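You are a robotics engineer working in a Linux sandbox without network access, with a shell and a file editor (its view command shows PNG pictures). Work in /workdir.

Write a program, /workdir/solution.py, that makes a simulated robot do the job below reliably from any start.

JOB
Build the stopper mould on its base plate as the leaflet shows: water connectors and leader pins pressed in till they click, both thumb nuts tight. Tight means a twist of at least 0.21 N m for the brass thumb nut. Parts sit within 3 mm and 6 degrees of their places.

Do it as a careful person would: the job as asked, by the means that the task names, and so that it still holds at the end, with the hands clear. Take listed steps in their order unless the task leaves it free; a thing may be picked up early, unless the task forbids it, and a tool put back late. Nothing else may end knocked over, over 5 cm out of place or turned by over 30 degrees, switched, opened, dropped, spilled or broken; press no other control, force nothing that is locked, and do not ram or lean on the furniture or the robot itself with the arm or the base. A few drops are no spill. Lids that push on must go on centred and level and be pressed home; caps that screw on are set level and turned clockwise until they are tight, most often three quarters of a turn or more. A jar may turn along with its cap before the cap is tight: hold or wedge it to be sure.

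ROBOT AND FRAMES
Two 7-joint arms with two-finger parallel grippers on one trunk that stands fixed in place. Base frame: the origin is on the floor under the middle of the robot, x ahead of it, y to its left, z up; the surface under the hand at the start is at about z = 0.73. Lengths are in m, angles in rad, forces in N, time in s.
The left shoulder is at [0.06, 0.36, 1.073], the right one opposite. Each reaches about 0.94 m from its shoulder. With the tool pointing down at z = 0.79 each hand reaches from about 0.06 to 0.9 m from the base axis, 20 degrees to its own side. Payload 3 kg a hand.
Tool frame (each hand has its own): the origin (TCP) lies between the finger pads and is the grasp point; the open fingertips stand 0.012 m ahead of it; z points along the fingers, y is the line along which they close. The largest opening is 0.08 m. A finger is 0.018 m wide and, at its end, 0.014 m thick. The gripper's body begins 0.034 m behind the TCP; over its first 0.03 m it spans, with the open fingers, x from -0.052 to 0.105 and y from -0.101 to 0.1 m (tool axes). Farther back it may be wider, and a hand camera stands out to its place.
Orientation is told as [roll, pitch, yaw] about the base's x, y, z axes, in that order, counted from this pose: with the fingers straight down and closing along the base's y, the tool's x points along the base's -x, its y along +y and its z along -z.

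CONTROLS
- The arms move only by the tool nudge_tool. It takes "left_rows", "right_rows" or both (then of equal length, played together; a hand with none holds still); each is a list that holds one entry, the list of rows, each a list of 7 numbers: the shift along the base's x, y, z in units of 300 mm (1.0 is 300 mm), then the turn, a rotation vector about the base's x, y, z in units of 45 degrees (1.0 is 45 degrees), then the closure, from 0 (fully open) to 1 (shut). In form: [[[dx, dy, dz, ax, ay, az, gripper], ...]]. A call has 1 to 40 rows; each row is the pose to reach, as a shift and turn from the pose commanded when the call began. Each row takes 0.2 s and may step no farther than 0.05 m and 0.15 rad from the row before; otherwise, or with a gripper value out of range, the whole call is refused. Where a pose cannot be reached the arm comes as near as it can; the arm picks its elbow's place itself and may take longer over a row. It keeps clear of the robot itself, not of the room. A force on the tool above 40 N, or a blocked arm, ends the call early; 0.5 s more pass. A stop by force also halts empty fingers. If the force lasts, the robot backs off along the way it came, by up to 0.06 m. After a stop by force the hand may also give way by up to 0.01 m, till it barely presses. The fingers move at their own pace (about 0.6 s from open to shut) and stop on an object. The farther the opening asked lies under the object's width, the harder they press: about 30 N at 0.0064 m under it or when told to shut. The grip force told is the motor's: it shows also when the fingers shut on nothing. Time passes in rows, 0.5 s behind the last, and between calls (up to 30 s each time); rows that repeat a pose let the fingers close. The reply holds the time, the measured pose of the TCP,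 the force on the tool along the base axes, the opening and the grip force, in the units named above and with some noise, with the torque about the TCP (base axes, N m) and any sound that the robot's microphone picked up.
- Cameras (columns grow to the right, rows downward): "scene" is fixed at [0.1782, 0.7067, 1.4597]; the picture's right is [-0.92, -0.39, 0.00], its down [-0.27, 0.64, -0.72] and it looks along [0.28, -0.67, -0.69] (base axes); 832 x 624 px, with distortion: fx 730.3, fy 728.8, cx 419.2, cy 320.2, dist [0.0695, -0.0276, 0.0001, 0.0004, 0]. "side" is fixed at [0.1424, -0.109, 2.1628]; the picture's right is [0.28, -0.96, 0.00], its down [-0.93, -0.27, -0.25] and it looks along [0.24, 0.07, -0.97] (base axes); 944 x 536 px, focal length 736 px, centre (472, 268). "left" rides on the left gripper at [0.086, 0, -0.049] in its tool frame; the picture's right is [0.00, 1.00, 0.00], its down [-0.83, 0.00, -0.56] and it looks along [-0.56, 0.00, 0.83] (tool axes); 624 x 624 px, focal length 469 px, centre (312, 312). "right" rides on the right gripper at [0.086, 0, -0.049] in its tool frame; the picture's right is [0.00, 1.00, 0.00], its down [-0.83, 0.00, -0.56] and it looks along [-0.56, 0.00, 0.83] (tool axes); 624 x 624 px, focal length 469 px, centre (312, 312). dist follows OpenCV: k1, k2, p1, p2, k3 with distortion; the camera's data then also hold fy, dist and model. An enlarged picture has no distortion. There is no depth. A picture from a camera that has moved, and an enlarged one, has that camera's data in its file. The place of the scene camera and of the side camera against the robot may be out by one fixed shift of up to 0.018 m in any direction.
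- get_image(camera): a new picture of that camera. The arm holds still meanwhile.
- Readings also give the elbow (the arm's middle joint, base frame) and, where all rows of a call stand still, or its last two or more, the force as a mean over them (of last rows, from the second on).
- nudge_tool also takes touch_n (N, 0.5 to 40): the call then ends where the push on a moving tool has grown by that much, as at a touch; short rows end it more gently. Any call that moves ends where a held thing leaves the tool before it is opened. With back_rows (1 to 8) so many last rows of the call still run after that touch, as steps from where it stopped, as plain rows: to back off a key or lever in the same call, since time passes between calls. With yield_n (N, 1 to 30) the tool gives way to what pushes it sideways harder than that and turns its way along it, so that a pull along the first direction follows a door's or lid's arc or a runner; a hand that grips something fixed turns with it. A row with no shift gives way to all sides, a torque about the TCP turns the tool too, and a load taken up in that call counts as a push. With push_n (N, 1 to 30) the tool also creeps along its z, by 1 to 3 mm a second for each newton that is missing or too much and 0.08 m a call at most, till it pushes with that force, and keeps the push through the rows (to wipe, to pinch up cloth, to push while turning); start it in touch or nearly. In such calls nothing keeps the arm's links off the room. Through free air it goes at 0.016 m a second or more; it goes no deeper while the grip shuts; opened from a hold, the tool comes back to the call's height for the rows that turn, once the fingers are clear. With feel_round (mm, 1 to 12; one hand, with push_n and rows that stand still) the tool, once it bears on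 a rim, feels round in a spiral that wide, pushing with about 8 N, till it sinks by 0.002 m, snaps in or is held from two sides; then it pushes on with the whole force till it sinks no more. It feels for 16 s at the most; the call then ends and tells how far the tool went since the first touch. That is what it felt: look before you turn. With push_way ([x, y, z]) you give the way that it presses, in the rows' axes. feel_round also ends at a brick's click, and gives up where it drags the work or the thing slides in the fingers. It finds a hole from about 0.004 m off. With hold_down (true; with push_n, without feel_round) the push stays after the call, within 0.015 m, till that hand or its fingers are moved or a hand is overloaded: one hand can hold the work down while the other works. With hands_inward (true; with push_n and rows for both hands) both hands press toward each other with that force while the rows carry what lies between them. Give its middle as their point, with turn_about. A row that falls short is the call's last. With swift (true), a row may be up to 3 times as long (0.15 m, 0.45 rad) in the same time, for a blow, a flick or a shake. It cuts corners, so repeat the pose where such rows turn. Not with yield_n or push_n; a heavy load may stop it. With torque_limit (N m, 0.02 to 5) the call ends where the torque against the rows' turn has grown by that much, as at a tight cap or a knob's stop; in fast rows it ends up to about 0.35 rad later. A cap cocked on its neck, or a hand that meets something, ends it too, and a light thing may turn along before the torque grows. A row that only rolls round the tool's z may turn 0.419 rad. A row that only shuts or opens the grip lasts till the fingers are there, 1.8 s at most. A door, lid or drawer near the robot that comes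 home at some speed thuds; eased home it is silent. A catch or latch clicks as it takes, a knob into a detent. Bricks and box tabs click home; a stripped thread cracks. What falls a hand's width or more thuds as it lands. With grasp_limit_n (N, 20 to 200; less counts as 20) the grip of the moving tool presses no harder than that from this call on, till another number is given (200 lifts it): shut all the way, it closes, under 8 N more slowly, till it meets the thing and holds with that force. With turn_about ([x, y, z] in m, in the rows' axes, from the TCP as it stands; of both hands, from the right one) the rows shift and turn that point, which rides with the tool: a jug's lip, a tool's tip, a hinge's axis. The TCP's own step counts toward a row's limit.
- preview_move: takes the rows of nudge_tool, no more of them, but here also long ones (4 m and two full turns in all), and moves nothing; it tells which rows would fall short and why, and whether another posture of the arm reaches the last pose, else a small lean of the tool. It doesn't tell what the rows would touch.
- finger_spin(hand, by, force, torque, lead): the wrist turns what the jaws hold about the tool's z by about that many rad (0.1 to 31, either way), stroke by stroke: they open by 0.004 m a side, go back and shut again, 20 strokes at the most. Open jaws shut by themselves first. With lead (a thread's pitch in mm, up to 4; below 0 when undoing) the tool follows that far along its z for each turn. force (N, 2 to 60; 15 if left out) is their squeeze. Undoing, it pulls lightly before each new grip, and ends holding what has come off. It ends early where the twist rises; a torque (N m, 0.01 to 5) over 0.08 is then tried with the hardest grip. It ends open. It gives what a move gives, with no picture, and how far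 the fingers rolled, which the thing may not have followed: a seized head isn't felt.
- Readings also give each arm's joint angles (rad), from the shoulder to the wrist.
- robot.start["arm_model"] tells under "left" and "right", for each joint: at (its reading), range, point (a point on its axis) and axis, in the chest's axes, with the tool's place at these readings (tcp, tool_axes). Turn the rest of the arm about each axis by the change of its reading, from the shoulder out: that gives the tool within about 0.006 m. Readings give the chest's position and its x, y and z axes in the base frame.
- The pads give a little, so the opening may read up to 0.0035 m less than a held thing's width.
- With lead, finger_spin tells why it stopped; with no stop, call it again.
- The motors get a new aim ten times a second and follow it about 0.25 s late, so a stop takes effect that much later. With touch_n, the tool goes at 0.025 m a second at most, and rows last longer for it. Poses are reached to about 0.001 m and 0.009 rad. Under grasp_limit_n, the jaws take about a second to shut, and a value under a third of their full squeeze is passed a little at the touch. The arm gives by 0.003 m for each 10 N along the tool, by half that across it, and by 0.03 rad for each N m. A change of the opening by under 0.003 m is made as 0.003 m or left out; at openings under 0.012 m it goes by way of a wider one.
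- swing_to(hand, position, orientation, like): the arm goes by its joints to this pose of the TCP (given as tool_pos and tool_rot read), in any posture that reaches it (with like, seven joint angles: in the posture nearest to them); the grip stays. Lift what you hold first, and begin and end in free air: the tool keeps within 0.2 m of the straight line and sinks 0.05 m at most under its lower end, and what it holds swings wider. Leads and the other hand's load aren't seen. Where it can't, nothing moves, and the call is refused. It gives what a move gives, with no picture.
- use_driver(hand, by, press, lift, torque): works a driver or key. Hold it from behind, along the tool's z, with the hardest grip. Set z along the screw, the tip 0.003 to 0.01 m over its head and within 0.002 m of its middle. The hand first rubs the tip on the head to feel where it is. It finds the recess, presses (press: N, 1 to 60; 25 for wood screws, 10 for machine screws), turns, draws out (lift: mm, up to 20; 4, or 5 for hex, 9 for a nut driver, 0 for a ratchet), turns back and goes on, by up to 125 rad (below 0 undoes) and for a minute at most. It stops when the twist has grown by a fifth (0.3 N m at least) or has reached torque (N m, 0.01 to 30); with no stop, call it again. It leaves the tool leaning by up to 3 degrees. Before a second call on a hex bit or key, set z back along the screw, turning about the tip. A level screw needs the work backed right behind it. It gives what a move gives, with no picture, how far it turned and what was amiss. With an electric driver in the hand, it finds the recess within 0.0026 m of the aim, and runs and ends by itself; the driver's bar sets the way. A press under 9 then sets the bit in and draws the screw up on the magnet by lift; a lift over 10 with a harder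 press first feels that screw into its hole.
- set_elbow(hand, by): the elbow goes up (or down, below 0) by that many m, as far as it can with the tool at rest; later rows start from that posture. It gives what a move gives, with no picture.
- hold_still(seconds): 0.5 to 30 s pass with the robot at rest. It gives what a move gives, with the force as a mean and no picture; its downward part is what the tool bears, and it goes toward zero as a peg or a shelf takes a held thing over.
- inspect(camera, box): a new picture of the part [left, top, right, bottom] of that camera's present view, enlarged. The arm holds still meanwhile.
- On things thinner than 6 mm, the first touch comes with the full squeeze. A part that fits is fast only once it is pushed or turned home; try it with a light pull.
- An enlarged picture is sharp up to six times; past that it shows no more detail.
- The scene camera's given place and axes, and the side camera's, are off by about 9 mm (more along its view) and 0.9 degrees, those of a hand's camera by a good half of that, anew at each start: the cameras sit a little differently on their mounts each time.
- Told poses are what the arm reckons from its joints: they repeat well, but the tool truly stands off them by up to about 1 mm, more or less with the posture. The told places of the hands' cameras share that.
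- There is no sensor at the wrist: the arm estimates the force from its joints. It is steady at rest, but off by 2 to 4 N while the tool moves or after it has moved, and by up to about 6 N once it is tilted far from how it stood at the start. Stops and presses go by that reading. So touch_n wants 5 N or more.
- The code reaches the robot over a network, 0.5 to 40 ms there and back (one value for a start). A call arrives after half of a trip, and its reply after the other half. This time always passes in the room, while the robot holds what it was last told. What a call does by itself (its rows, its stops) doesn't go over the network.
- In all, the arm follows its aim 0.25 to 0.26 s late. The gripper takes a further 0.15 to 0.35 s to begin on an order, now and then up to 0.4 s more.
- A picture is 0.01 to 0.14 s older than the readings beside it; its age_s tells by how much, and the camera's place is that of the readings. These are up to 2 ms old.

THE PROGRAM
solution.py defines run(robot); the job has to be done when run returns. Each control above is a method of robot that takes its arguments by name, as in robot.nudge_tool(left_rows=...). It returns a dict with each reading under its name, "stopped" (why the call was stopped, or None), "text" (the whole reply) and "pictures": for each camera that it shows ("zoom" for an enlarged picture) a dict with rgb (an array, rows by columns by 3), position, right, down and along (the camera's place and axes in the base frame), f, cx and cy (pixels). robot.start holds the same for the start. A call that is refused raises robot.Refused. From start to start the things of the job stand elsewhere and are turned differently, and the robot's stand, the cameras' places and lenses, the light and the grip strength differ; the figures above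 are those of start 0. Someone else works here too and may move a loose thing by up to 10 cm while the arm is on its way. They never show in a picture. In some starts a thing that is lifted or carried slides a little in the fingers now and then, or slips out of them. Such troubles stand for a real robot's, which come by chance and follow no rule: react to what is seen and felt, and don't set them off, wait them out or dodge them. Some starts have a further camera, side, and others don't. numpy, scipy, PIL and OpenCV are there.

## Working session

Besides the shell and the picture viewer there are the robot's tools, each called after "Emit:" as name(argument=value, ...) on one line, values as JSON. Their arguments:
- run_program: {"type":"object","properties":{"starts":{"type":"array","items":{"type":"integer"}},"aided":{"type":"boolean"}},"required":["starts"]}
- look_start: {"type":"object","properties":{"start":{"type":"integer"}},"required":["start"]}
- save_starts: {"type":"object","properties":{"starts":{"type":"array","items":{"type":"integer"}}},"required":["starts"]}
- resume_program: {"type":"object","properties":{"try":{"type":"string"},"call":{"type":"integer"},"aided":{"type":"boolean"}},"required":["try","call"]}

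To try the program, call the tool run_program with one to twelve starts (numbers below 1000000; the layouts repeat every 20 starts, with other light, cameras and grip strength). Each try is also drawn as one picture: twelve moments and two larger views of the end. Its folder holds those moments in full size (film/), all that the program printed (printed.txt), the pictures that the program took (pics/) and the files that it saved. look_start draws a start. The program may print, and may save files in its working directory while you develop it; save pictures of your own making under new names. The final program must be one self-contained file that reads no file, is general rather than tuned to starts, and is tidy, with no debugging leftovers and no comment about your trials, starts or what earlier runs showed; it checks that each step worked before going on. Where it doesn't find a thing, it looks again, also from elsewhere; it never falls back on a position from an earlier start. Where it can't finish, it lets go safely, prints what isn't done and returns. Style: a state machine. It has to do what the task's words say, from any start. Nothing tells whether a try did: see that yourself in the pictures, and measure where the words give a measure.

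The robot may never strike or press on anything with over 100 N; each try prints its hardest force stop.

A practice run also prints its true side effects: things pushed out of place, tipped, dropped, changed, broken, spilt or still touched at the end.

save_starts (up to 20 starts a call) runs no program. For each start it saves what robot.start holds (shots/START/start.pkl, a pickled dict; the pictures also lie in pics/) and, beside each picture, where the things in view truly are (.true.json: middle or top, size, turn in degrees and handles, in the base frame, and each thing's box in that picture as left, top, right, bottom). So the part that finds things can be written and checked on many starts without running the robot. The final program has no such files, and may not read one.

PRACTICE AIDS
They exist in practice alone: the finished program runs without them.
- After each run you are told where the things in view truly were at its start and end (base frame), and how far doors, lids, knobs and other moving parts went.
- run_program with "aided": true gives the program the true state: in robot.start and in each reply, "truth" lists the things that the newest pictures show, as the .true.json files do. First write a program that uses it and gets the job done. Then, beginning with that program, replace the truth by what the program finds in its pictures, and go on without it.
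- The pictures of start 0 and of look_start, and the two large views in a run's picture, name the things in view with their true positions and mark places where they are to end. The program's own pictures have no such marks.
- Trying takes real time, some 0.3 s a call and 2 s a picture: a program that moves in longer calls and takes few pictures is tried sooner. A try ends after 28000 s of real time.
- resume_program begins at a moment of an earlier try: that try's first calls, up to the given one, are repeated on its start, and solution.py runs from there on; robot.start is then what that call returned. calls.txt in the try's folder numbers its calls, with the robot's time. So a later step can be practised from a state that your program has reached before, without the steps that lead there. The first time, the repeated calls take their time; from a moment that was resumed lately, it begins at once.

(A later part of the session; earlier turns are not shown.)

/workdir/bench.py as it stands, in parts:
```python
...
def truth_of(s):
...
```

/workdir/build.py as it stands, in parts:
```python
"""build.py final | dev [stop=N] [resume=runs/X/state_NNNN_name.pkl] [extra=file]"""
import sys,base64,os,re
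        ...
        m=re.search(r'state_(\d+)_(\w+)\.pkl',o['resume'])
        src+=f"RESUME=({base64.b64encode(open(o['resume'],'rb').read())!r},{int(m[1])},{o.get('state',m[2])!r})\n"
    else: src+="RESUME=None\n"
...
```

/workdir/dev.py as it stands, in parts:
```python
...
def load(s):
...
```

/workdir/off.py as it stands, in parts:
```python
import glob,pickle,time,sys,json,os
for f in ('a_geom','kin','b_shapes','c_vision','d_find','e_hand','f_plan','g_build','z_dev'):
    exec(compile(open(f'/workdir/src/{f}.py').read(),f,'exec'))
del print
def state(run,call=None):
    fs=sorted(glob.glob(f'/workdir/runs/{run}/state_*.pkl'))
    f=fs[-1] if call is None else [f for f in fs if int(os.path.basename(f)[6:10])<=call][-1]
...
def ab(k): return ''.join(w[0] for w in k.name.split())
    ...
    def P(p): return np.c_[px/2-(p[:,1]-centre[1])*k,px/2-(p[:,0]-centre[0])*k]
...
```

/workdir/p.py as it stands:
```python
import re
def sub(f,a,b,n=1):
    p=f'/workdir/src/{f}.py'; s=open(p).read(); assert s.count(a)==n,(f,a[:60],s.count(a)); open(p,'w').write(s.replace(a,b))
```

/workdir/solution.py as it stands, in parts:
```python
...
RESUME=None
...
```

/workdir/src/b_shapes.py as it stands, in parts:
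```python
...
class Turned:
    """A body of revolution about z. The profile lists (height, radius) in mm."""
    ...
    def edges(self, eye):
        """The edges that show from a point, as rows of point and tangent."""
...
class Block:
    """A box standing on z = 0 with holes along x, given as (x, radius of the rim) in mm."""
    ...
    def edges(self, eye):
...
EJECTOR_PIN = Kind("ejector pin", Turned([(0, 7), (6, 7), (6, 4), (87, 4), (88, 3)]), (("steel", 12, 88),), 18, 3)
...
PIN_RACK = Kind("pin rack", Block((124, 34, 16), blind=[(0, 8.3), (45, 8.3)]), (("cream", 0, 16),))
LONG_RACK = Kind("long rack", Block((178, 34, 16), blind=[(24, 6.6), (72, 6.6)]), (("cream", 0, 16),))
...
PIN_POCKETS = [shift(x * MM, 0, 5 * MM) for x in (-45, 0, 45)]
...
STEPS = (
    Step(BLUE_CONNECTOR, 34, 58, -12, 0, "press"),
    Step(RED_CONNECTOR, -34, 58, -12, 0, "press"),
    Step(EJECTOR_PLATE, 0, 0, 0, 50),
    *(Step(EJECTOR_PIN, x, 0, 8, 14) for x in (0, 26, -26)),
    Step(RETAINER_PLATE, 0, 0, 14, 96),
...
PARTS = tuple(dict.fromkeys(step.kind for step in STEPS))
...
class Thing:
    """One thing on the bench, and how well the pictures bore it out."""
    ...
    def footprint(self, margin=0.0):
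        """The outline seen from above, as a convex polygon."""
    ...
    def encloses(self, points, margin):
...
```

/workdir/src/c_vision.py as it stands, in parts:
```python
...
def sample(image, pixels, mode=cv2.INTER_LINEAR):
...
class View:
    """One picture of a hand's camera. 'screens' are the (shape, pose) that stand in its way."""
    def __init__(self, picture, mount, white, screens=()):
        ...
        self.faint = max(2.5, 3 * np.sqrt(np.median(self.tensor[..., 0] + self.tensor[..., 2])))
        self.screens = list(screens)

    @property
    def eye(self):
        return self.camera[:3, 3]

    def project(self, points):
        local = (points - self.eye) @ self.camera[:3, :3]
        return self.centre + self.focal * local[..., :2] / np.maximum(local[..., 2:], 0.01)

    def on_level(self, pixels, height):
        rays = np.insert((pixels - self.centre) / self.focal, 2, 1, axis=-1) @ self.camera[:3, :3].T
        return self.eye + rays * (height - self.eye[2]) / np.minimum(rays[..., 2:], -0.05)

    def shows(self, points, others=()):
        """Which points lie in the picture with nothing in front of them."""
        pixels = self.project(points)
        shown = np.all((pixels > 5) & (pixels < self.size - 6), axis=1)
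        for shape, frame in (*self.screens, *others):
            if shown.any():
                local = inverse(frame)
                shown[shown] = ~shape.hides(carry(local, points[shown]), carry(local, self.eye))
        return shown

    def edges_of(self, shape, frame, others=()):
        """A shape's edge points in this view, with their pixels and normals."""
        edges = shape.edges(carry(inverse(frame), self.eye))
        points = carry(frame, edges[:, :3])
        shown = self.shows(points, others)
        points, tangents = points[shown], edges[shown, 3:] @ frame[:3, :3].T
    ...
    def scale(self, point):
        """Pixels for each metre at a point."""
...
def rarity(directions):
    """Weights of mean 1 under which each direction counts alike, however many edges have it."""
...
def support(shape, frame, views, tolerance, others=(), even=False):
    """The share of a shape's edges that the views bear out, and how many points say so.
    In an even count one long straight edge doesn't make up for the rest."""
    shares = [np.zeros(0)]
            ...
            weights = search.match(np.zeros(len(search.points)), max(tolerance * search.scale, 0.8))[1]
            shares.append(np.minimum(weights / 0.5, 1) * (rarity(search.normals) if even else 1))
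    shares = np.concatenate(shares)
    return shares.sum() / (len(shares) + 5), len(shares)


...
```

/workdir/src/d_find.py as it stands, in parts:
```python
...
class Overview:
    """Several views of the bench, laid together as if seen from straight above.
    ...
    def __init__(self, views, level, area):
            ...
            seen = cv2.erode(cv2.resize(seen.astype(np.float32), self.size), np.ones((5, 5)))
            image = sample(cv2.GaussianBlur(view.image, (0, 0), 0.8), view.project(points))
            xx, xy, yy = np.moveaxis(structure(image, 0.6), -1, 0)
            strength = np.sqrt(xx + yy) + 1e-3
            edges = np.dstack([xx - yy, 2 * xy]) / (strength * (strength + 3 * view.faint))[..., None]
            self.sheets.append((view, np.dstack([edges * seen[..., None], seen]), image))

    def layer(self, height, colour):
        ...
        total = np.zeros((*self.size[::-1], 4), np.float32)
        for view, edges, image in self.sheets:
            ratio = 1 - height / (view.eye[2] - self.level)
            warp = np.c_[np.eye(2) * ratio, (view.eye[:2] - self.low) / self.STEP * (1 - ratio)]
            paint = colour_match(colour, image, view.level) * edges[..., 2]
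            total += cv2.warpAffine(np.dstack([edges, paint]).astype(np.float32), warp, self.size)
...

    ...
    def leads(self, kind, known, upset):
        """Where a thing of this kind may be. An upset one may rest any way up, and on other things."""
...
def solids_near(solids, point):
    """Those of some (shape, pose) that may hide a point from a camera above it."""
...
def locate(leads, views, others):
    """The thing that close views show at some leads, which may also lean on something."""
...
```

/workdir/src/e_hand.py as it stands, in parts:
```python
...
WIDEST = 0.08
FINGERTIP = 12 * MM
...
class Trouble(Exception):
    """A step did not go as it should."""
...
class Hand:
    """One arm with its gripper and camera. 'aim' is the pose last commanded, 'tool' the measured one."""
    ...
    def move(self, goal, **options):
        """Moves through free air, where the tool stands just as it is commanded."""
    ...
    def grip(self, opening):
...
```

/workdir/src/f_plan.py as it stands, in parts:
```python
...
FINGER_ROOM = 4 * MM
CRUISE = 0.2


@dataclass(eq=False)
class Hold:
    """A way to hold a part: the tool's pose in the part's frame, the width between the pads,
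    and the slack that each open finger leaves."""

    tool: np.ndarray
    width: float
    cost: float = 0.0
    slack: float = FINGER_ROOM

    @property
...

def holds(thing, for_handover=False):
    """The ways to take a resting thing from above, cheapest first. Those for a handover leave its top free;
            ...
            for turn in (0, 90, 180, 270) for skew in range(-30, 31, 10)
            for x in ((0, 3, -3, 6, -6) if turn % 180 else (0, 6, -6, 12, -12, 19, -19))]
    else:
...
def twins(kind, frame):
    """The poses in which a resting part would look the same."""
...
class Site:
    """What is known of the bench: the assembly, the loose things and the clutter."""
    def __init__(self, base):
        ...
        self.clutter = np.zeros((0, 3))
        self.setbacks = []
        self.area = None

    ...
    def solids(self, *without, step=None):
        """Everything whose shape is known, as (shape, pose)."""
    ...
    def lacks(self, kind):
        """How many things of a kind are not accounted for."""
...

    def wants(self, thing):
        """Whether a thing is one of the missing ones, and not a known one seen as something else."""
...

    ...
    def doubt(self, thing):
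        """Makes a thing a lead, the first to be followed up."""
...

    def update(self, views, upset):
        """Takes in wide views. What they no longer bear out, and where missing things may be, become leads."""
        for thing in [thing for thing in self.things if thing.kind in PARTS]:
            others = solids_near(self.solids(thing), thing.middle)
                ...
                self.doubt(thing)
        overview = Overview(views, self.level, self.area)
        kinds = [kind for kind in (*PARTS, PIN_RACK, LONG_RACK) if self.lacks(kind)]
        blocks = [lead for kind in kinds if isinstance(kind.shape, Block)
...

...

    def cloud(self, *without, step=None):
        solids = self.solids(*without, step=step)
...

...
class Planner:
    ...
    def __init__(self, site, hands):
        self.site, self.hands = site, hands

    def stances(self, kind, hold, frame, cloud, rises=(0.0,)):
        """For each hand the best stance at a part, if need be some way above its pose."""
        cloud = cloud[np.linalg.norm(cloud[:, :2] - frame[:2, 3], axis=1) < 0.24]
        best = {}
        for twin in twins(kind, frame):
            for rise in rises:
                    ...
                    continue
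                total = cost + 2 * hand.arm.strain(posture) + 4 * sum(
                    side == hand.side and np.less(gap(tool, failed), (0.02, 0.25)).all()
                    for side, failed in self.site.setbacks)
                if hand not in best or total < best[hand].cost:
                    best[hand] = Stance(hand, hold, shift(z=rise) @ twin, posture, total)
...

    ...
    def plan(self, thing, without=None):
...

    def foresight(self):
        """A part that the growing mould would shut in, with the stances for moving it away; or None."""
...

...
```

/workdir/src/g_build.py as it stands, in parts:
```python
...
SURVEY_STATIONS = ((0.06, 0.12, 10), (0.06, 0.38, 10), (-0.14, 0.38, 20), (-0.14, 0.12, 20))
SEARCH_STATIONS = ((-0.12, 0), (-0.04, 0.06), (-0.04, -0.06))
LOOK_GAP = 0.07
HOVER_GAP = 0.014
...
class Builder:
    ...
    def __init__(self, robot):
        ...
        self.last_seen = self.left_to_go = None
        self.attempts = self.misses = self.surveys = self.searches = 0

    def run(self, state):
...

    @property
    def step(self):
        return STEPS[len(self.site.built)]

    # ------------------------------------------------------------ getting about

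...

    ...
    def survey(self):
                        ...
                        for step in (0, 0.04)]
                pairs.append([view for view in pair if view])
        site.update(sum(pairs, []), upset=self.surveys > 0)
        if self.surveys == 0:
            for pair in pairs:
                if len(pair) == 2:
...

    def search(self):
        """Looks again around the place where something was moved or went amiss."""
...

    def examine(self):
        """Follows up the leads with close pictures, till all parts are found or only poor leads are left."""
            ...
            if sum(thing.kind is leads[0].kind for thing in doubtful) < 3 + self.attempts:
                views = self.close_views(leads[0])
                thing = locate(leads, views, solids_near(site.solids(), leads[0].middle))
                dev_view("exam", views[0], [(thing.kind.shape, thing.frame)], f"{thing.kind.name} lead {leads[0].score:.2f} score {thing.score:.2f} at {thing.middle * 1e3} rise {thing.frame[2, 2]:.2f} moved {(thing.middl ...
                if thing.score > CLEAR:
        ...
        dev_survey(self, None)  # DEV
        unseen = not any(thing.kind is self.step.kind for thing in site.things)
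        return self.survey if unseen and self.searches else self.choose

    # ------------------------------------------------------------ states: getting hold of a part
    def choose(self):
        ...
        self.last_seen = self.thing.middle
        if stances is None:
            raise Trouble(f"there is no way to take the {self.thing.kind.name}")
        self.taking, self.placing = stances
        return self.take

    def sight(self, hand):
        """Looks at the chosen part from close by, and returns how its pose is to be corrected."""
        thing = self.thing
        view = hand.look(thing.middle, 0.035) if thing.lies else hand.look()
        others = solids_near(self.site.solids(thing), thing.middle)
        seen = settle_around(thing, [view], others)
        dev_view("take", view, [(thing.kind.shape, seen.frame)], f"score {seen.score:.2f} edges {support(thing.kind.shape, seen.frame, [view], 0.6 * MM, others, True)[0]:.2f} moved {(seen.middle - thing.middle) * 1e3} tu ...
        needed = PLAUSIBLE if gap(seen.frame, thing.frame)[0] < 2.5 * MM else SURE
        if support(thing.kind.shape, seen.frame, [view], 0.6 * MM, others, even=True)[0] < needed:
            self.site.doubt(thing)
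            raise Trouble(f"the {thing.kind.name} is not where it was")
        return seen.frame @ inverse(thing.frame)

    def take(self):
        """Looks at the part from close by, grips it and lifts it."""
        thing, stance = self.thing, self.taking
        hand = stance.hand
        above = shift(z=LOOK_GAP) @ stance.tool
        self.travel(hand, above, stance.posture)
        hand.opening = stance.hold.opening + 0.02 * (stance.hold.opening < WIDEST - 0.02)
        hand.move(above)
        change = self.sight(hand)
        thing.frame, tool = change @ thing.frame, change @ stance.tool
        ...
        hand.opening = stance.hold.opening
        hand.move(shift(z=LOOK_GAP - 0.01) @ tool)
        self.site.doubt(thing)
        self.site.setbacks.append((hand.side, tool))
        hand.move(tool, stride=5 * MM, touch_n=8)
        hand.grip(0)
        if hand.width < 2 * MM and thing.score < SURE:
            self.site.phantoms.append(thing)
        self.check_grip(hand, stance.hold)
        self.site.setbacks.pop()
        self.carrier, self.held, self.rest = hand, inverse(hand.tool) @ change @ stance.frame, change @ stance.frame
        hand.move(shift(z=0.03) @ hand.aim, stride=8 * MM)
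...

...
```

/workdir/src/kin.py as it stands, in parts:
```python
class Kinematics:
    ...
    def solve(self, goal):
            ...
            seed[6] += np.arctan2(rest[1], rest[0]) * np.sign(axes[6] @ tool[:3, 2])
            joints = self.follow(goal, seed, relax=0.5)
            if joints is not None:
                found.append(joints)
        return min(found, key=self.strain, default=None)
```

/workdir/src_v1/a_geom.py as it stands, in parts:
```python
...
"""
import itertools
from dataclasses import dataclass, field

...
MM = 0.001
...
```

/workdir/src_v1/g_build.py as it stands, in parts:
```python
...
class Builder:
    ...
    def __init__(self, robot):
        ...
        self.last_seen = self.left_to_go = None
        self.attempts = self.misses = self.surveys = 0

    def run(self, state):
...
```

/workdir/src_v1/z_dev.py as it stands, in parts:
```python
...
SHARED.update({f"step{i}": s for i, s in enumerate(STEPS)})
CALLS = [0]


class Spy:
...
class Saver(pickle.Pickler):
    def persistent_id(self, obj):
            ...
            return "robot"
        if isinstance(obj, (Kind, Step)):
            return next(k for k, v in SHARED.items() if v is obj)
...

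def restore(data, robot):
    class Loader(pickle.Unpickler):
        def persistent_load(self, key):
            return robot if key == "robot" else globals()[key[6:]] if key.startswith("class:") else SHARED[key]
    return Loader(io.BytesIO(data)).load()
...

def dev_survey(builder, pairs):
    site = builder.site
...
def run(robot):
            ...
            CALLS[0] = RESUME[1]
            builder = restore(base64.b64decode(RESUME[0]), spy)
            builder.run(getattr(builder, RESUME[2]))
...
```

```bash
cd /workdir && cat > t.py <<'EOF'
exec(open('bench.py').read())
for s in range(20):
    T=truth_of(s); P=np.array([c for k,c in T]); pins=[c for k,c in T if k is EJECTOR_PIN]
    d=np.minimum(np.hypot(P[:,0]-0.06,P[:,1]-0.36),np.hypot(P[:,0]-0.06,P[:,1]+0.36))
    print(s,len(T),'pins',np.mean(pins,0)[:2].round(2),'x',P[:,0].min(),P[:,0].max(),'y',P[:,1].min(),P[:,1].max(),'nearest shoulder',d.min().round(2),ab(T[d.argmin()][0]))
EOF
python3 t.py
```

```text
0 16 pins [ 0.69 -0.21] x 0.392 0.769 y -0.406 0.401 nearest shoulder 0.36 rs
1 16 pins [ 0.54 -0.16] x 0.231 0.59 y -0.339 0.503 nearest shoulder 0.17 cc
2 16 pins [ 0.69 -0.21] x 0.399 0.772 y -0.414 0.433 nearest shoulder 0.37 cc
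3 16 pins [ 0.64 -0.16] x 0.362 0.736 y -0.342 0.456 nearest shoulder 0.3 lp
4 16 pins [ 0.59 -0.11] x 0.285 0.594 y -0.267 0.528 nearest shoulder 0.25 rs
5 16 pins [ 0.74 -0.16] x 0.435 0.75 y -0.334 0.529 nearest shoulder 0.41 bep
6 16 pins [ 0.69 -0.21] x 0.416 0.777 y -0.436 0.416 nearest shoulder 0.36 rb
7 16 pins [ 0.74 -0.21] x 0.454 0.772 y -0.43 0.471 nearest shoulder 0.4 rb
8 16 pins [ 0.59 -0.16] x 0.312 0.72 y -0.276 0.424 nearest shoulder 0.27 rb
9 16 pins [ 0.69 -0.06] x 0.387 0.738 y -0.252 0.603 nearest shoulder 0.38 rs
10 16 pins [ 0.54 -0.21] x 0.233 0.551 y -0.357 0.383 nearest shoulder 0.18 rb
11 16 pins [ 0.69 -0.16] x 0.388 0.739 y -0.32 0.507 nearest shoulder 0.34 rb
12 16 pins [ 0.64 -0.21] x 0.327 0.666 y -0.378 0.417 nearest shoulder 0.27 rb
13 16 pins [ 0.69 -0.21] x 0.403 0.711 y -0.415 0.443 nearest shoulder 0.35 rb
14 16 pins [ 0.69 -0.21] x 0.41 0.72 y -0.415 0.414 nearest shoulder 0.4 lp
15 16 pins [ 0.54 -0.21] x 0.244 0.708 y -0.379 0.415 nearest shoulder 0.27 rb
16 16 pins [ 0.54 -0.16] x 0.22 0.569 y -0.402 0.421 nearest shoulder 0.2 rb
17 16 pins [ 0.59 -0.26] x 0.272 0.65 y -0.307 0.41 nearest shoulder 0.27 rb
18 16 pins [ 0.69 -0.06] x 0.382 0.735 y -0.197 0.616 nearest shoulder 0.36 bep
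19 16 pins [ 0.64 -0.21] x 0.352 0.742 y -0.352 0.439 nearest shoulder 0.3 rb
```

```bash
cd /workdir && cat > t.py <<'EOF'
exec(open('p.py').read())
sub('a_geom','import itertools\n','import copy\nimport itertools\n')
# --- masks on views
sub('c_vision','''        self.screens = list(screens)

''','''        self.screens = list(screens)
        self.heeded = np.ones(self.image.shape[:2], np.float32)

    def heeding(self, mask):
        """The view with its edges counted only as far as a mask (0 to 1) says."""
        view = copy.copy(self)
        view.heeded, view.tensor = self.heeded * mask, self.tensor * mask[..., None]
        return view

    def since(self, earlier):
        """The view as far as it differs from an earlier one from the same place."""
        now, before = (cv2.GaussianBlur(view.image, (0, 0), 1.0) for view in (self, earlier))
        before *= np.median(now / (before + 1e-3), axis=(0, 1))
        near = np.ones((3, 3))
        change = np.maximum(cv2.erode(before, near) - now, now - cv2.dilate(before, near)).max(axis=2)
        return self.heeding(cv2.dilate(np.clip(cv2.blur(np.clip(change, 0, 9), (3, 3)) / 2 - 1, 0, 1), np.ones((5, 5))))

    def apart_from(self, solids):
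        """The view without the edges of some known (shape, pose)."""
        mask = np.ones_like(self.heeded)
        for shape, frame in solids:
            reach = 1.3 * MM * self.scale(frame[:3, 3])
            _, pixels, normals = self.edges_of(shape, frame)
            along = normals[:, ::-1] * [reach, -reach]
            cv2.polylines(mask, np.rint(np.stack([pixels - along, pixels + along], axis=1)).astype(np.int32),
                          False, 0, int(np.clip(1.5 * reach, 3, 15)))
        return self.heeding(mask)

''')
sub('d_find','''            image = sample(cv2.GaussianBlur(view.image, (0, 0), 0.8), view.project(points))
''','''            pixels = view.project(points)
            image, heeded = sample(cv2.GaussianBlur(view.image, (0, 0), 0.8), pixels), sample(view.heeded, pixels) * seen
''')
sub('d_find','''            self.sheets.append((view, np.dstack([edges * seen[..., None], seen]), image))
''','''            self.sheets.append((view, np.dstack([edges * heeded[..., None], seen]), image, heeded))
''')
sub('d_find','for view, edges, image in self.sheets:','for view, edges, image, heeded in self.sheets:')
sub('d_find','view.level) * edges[..., 2]','view.level) * heeded')
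sub('c_vision','''            shares.append(np.minimum(weights / 0.5, 1) * (rarity(search.normals) if even else 1))
''','''            shown = np.minimum(weights / 0.5, 1)
            shares.append(min(shown, shown * rarity(search.normals), key=np.sum) if even else shown)
''')
sub('c_vision','''In an even count one long straight edge doesn't make up for the rest."""''','''If it is to be even, one long straight edge doesn't make up for the rest."""''')
sub('f_plan','''    def update(self, views, upset):
        """Takes in wide views. What they no longer bear out, and where missing things may be, become leads."""
''','''    def update(self, views, upset, earlier=()):
        """Takes in wide views. What they no longer bear out, and where missing things may be, become leads.
        Given earlier views from the same places, missing things are looked for where something has changed."""
''')
sub('f_plan','''        overview = Overview(views, self.level, self.area)
''','''        if not self.missing:
            return
        fresh = [view.since(before) for view, before in zip(views, earlier)] or views
        overview = Overview([view.apart_from(self.solids()) for view in fresh] if upset else fresh, self.level, self.area)
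        dev_masks(overview.views)  # DEV
''')
sub('f_plan','''    def wants(self, thing):''','''    @property
    def missing(self):
        return [kind for kind in PARTS if self.lacks(kind)]

    def wants(self, thing):''')
sub('f_plan','''        self.setbacks = []
''','''        self.setbacks, self.stations = [], []
''')
# --- states
sub('g_build','SEARCH_STATIONS = ((-0.12, 0), (-0.04, 0.06), (-0.04, -0.06))\n','')
sub('g_build','self.attempts = self.misses = self.surveys = self.searches = 0','self.attempts = self.misses = self.surveys = 0\n        self.further_looks = [self.survey]')
sub('g_build','''                pairs.append([view for view in pair if view])
''','''                pairs.append([view for view in pair if view])
                if self.surveys == 0 and pair[1]:
                    site.stations.append(Station(hand, hand.aim, pair[1]))
''')
sub('g_build','''        self.searches = 0
''','')
s=open('src/g_build.py').read(); a=s.index('    def search(self):'); b=s.index('    def examine(self):')
s=s[:a]+'''    def revisit(self, stations):
        """Takes pictures of the first survey again, to see what has changed."""
        seen = []
        for station in sorted(stations, key=lambda each: (gap(each.hand.aim, each.hand.home)[0] < 0.01, each.hand.side)):
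            self.park(self.other(station.hand))
            self.rise(station.hand, self.site.level + CRUISE)
            view = self.glance(station.hand, [station.tool])
            seen += [(view, station.view)] if view else []
        if seen:
            views, earlier = zip(*seen)
            self.site.update(views, True, earlier)
        return self.examine

    def search(self):
        """Looks again around the place where something was moved or went amiss."""
        self.further_looks = [self.search_wide, self.survey]
        spot = np.r_[self.last_seen[:2], self.site.level]
        return self.revisit(sorted(self.site.stations, key=lambda each: np.linalg.norm(
            each.view.project(spot) - each.view.centre + [0, 60]))[:3])

    def search_wide(self):
        return self.revisit(self.site.stations)

'''+s[b:]
open('src/g_build.py','w').write(s)
sub('g_build','''                views = self.close_views(leads[0])
                thing = locate(leads, views, solids_near(site.solids(), leads[0].middle))
''','''                others = solids_near(site.solids(), leads[0].middle)
                views = [view.apart_from(others) for view in self.close_views(leads[0])]
                thing = locate(leads, views, others)
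''')
sub('g_build','''        unseen = not any(thing.kind is self.step.kind for thing in site.things)
        return self.survey if unseen and self.searches else self.choose
''','''        return self.further_looks.pop(0) if site.missing and self.further_looks else self.choose
''')
sub('f_plan','''def holds(thing, for_handover=False):''','''@dataclass(eq=False)
class Station:
    """A pose of a hand from which the bench was first seen, and that view."""

    hand: Hand
    tool: np.ndarray
    view: View


def holds(thing, for_handover=False):''')
# --- holds along the whole of a long thing
sub('f_plan','''else (0, 6, -6, 12, -12, 19, -19))]''','''else (0, 6, -6, 12, -12, 19, -19, 29, -29, 38, -38))]''')
# --- body
sub('f_plan','''        self.site, self.hands = site, hands
''','''        self.site, self.hands = site, hands
        self.body = np.vstack([carry(shift(*hand.arm.points[0, :2], 0.7), ARM_BASE.surface()[::15]) for hand in hands]
                              + [carry(shift(0.1, 0, 0.7), PLATFORM_EDGE.surface()[::9])])
''')
sub('f_plan','''        cloud = cloud[np.linalg.norm(cloud[:, :2] - frame[:2, 3], axis=1) < 0.24]
''','''        cloud = np.vstack([cloud, self.body])
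        cloud = cloud[np.linalg.norm(cloud[:, :2] - frame[:2, 3], axis=1) < 0.24]
''')
sub('f_plan','''CRUISE = 0.2
''','''CRUISE = 0.2
ARM_BASE = Turned([(0, 105), (500, 105)])
PLATFORM_EDGE = Block((50, 1000, 75))
''')
sub('kin','''            joints = self.follow(goal, seed, relax=0.5)
            if joints is not None:
                found.append(joints)
''','''            for relax in (0.5, 0.0):
                joints = self.follow(goal, seed, relax)
                if joints is not None:
                    found.append(joints)
                    break
''')
sub('f_plan','''                total = cost + 2 * hand.arm.strain(posture) + 4 * sum(
                    side == hand.side and np.less(gap(tool, failed), (0.02, 0.25)).all()
                    for side, failed in self.site.setbacks)
''','''                total = cost + 2 * hand.arm.strain(posture) + self.site.penalty(hand, tool)
''')
sub('f_plan','''    def cloud(self, *without, step=None):''','''    def penalty(self, hand, tool):
        """What speaks against a hand's pose, after troubles at that spot."""
        gaps = [gap(tool, failed) for each, failed in self.setbacks if each is hand]
        return sum(1.5 + 3 * (angle < 0.25) for distance, angle in gaps if distance < 0.03)

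    def cloud(self, *without, step=None):''')
sub('g_build','''        self.travel(hand, above, stance.posture)
        hand.opening = stance.hold.opening + 0.02 * (stance.hold.opening < WIDEST - 0.02)
        hand.move(above)
        change''','''        with self.site.risking(hand, stance.tool):
            self.travel(hand, above, stance.posture)
            hand.opening = stance.hold.opening + 0.02 * (stance.hold.opening < WIDEST - 0.02)
            hand.move(above)
        change''')
sub('g_build','''        hand.move(shift(z=LOOK_GAP - 0.01) @ tool)
        self.site.doubt(thing)
        self.site.setbacks.append((hand.side, tool))
        hand.move(tool, stride=5 * MM, touch_n=8)
        hand.grip(0)
        if hand.width < 2 * MM and thing.score < SURE:
            self.site.phantoms.append(thing)
        self.check_grip(hand, stance.hold)
        self.site.setbacks.pop()
''','''        with self.site.risking(hand, tool):
            hand.move(shift(z=LOOK_GAP - 0.01) @ tool)
            self.site.doubt(thing)
            hand.move(tool, stride=5 * MM, touch_n=8)
            hand.grip(0)
            if hand.width < 2 * MM and thing.score < SURE:
                self.site.phantoms.append(thing)
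            self.check_grip(hand, stance.hold)
''')
sub('f_plan','''    def penalty(self, hand, tool):''','''    @contextlib.contextmanager
    def risking(self, hand, tool):
        """Notes a hand's pose as a setback, unless what is done there goes well."""
        self.setbacks.append((hand, tool))
        yield
        self.setbacks.pop()

    def penalty(self, hand, tool):''')
sub('a_geom','import copy\n','import contextlib\nimport copy\n')
# --- shove
sub('f_plan','''    def foresight(self):''','''    def shoving(self, thing):
        """The stance of shut fingers behind a thing, and the way to push it to where it can be taken; or None."""
        site, shape = self.site, thing.kind.shape
        cloud, surface = site.cloud(thing), carry(thing.frame, shape.surface())
        others = [other for other in site.known if other is not thing]
        clutter = cKDTree(site.clutter)
        yaw = heading(thing.frame, 2 if isinstance(shape, Turned) else 0)
        ways = [spin(Z, yaw + (turn + skew) * DEG)[:3, 0] for skew in (0, 5, -5, 12, -12)
                for turn in ((0, 180) if isinstance(shape, Turned) else (0, 180, 90, 270))]
        for distance in np.arange(0.02, 0.17, 0.02):
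            ways = [way for way in ways if clutter.query(surface + way * distance)[0].min() > 4 * MM
                    and cv2.pointPolygonTest(site.area, (thing.middle + way * distance)[:2], True) > -0.03
                    and not any(other.encloses(surface + way * distance, -1.5 * MM).any() for other in others)]
            for way in ways:
                stance = self.behind(thing, way, distance, cloud)
                if stance and self.takings(Thing(thing.kind, shift(*way * (distance - 0.01)) @ thing.frame), cloud):
                    return stance, way * (distance + SHOVE_GAP)
        return None

    def behind(self, thing, way, distance, cloud):
        """The best stance from which shut fingers have a clear run to push a thing along, or None."""
        surface = carry(thing.frame, thing.kind.shape.surface())
        rear = surface[surface @ way < (surface @ way).min() + 5 * MM].mean(axis=0)
        rear = np.r_[(rear - way * ((rear - surface) @ way).max())[:2], self.site.level + FINGERTIP + 2 * MM]
        swept = np.vstack([cloud - way * moved for moved in np.linspace(0, distance + SHOVE_GAP, 6)])
        found = []
        for quarter, aside in itertools.product(range(4), (0, 4, -4, 8, -8)):
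            place = rear - way * (SHOVE_GAP + (9, 14)[quarter % 2] * MM) + np.cross(Z, way) * aside * MM
            tool = tool_down(place, np.arctan2(way[1], way[0]) + quarter * np.pi / 2)
            hold = Hold(inverse(thing.frame) @ tool, 0.0, abs(aside) / 4, 0.0)
            found += self.stances(thing.kind, hold, thing.frame, swept, alike=False).values()
        return min(found, key=lambda stance: stance.cost + stance.hold.cost, default=None)

    def foresight(self):''')
sub('f_plan','''    def stances(self, kind, hold, frame, cloud, rises=(0.0,)):''','''    def stances(self, kind, hold, frame, cloud, rises=(0.0,), alike=True):''')
sub('f_plan','for twin in twins(kind, frame):','for twin in twins(kind, frame) if alike else [frame]:')
sub('f_plan','''CRUISE = 0.2
''','''CRUISE = 0.2
SHOVE_GAP = 5 * MM
''')
sub('g_build','''        if stances is None:
            raise Trouble(f"there is no way to take the {self.thing.kind.name}")
        self.taking, self.placing = stances
        return self.take
''','''        if stances is None:
            return self.shove
        self.taking, self.placing = stances
        return self.take

    def shove(self):
        """Pushes a part that the fingers cannot get round along the bench."""
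        thing = self.thing
        stance, way = self.planner.shoving(thing) or (None, None)
        if stance is None:
            self.site.doubt(thing)
            raise Trouble(f"there is no way to take the {thing.kind.name}")
        hand, above = stance.hand, shift(z=LOOK_GAP) @ stance.tool
        with self.site.risking(hand, stance.tool):
            self.travel(hand, above, stance.posture)
            hand.opening = 0.0
            hand.move(above)
            self.site.doubt(thing)
            hand.move(stance.tool, stride=5 * MM, touch_n=8)
            hand.move(shift(*way) @ stance.tool, stride=5 * MM, touch_n=15)
        hand.move(shift(*LOOK_GAP * Z - SHOVE_GAP * unit(way)) @ hand.aim, stride=0.01)
        self.last_seen = thing.middle + way
        self.attempts += 1
        return self.search
''')
# --- dev
sub('z_dev','''        if isinstance(obj, (Kind, Step)):''','''        if isinstance(obj, View):
            if id(obj) not in REFS:
                REFS[id(obj)] = len(REFS)
                with open(f"ref_{REFS[id(obj)]}.pkl", "wb") as f:
                    pickle.dump({k: v.astype(np.float16) if k == "image" else v for k, v in obj.__dict__.items() if k not in ("tensor", "heeded", "screens")}, f)
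            return f"view:{REFS[id(obj)]}"
        if isinstance(obj, (Kind, Step)):''')
sub('z_dev','CALLS = [0]\n','CALLS = [0]\nREFS = {}\n')
sub('z_dev','''def restore(data, robot):
    class Loader(pickle.Unpickler):
        def persistent_load(self, key):
''','''def restore(data, robot, folder):
    class Loader(pickle.Unpickler):
        def persistent_load(self, key):
            if key.startswith("view:"):
                view = View.__new__(View)
                view.__dict__.update(pickle.load(open(f"{folder}/ref_{key[5:]}.pkl", "rb")), screens=[])
                view.image = view.image.astype(np.float32)
                return view
''')
sub('z_dev','restore(base64.b64decode(RESUME[0]), spy)','restore(base64.b64decode(RESUME[0]), spy, RESUME[3])')
sub('z_dev','''def dev_survey(builder, pairs):''','''def dev_masks(views):
    if len(views) < 9:
        cv2.imwrite(f"dev_{CALLS[0]:04d}_masks.jpg", np.hstack([np.clip(v.image[..., ::-1] * (0.35 + 0.65 * v.heeded[..., None]), 0, 255) for v in views[:3]]))


def dev_survey(builder, pairs):''')
s=open('build.py').read().replace("{o.get('state',m[2])!r})","{o.get('state',m[2])!r},{os.path.abspath(os.path.dirname(o['resume']))!r})"); open('build.py','w').write(s)
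for f in ('off.py','bench.py','exams.py'):
    s=open(f).read(); s=re.sub(r"restore\(open\((f|fs\[i\]),'rb'\).read\(\),None\)",r"restore(open(\1,'rb').read(),None,os.path.dirname(\1))",s); open(f,'w').write(s)
s=open('off.py').read().replace("del print\n","del print\ndev_masks=lambda v:None\n"); open('off.py','w').write(s)
EOF
python3 t.py && python3 build.py dev && cat > tplan2.py <<'EOF'
# plans a whole job from the first 'choose' state of some runs
exec(open('off.py').read())
def go(site,P):
    out=[]
    for step in STEPS[len(site.built):]:
        for k in range(6):
            things=[t for t in site.things if t.kind is step.kind]
            if not things: out.append(ab(step.kind)+':MISSING'); break
            e=P.foresight()
            if e: out.append(f'[{ab(e[0].kind)} early]'); e[0].frame=e[1][1].frame; continue
            (b,c),t=min([(P.plan(t),t) for t in things],key=lambda o:o[0][1]); nm=ab(step.kind)
            if b is None:
                r=P.clearing(things)
                if r is None:
                    r=P.shoving(t)
                    if r: out.append(f'[{nm} shove {r[1]*1e3}]'); t.frame=shift(*r[1])@t.frame; continue
                    out.append(nm+':NONE'); site.things.remove(t); break
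                out.append(f'[{ab(r[0].kind)} aside {r[1][0].hand.side[0]}{r[1][0].cost+r[1][0].hold.cost:.0f}]'); r[0].frame=r[1][1].frame; continue
            site.things.remove(t)
            lean=np.degrees(np.arcsin(b[0].tool[2,0])); rise=(b[1].frame[2,3]-(site.base@step.place)[2,3])*1e3
            if c>7 or abs(lean)>20: out.append(f"{nm}:{b[0].hand.side[0]}{c:.0f}"+(f"L{lean:.0f}" if abs(lean)>1 else '')+(f"^{rise:.0f}" if rise>0.5 else '')+('t' if b[0].hold.slack<3*MM else ''))
            break
        else: out.append('LOOP')
        site.built.append(step)
    return out
class R: pass
KN={k.name:k for k in PARTS+(PIN_RACK,LONG_RACK)}
def scene(s):
    if '_' in s:
        b=state(s,int(sorted(glob.glob(f'runs/{s}/state_*_choose.pkl'))[0].split('state_')[1][:4])); b.site.setbacks=[]; return b.site,Planner(b.site,b.hands)
    r=R(); r.start=pickle.load(open(f'shots/{s}/start.pkl','rb')); hands=[Hand(r,h) for h in ('left','right')]
    base=pickle.load(open(f'/tmp/cal{s}.pkl','rb'))[0]; site=Site(base)
    site.things=[Thing(KN[n],f) for n,f,_ in pickle.load(open(f'/tmp/found{s}.pkl','rb'))]
    rack=[t for t in site.things if t.kind is PIN_RACK][0]; site.things+=[Thing(EJECTOR_PIN,rack.frame@p) for p in PIN_POCKETS]
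    site.area = cv2.convexHull(np.vstack([thing.footprint() for thing in (site.slab, *site.things)]))[:, 0]
    return site,Planner(site,hands)
if sys.argv[0]=='tplan2.py':
  for s in sys.argv[1:]:
    t0=time.time(); out=go(*scene(s)); print(s,f'{time.time()-t0:.0f}s',*out,flush=True)
EOF
export OMP_NUM_THREADS=1 OPENBLAS_NUM_THREADS=1; (python3 tplan2.py 1 10 4 15 8 > /tmp/o0 2>&1 & python3 tplan2.py 019_start16 019_start14 019_start18 12 17 > /tmp/o1 2>&1; wait); cat /tmp/o0 /tmp/o1
```

```text
2274 lines
1 71s rb:l7L15^18 [lp aside r3] cc:l5L-30
10 77s rrp:r7^38 rb:r7L-15^18 [lp aside l4] [lp aside l4]
4 42s rb:l5L30
15 75s [rc aside r4] rb:l5L30
8 52s [bc aside l4] rb:l5L30
019_start16 96s [rc aside l2] rb:l7L30 [lp aside l2] [bcp shove [-15.21 -63.2    0.  ]]
019_start14 92s [rc aside r3] lp:MISSING bcp:NONE
019_start18 47s
12 43s rrp:l7^38 lp:MISSING
17 67s rrp:l8L15^42
```

```bash
cd /workdir && wc -l src/*.py && ls runs | tail -20
```

```text
    81 src/a_geom.py
   331 src/b_shapes.py
   282 src/c_vision.py
   252 src/d_find.py
   158 src/e_hand.py
   465 src/f_plan.py
   499 src/g_build.py
    80 src/kin.py
   123 src/z_dev.py
  2271 total
012_start3
013_start3
014_start3
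015_start0
015_start1
015_start2
015_start4
016_start4
017_start0
017_start11
017_start14
017_start2
018_start0
018_start14
018_start2
019_start14
019_start16
019_start18
019_start2
020_start16
```

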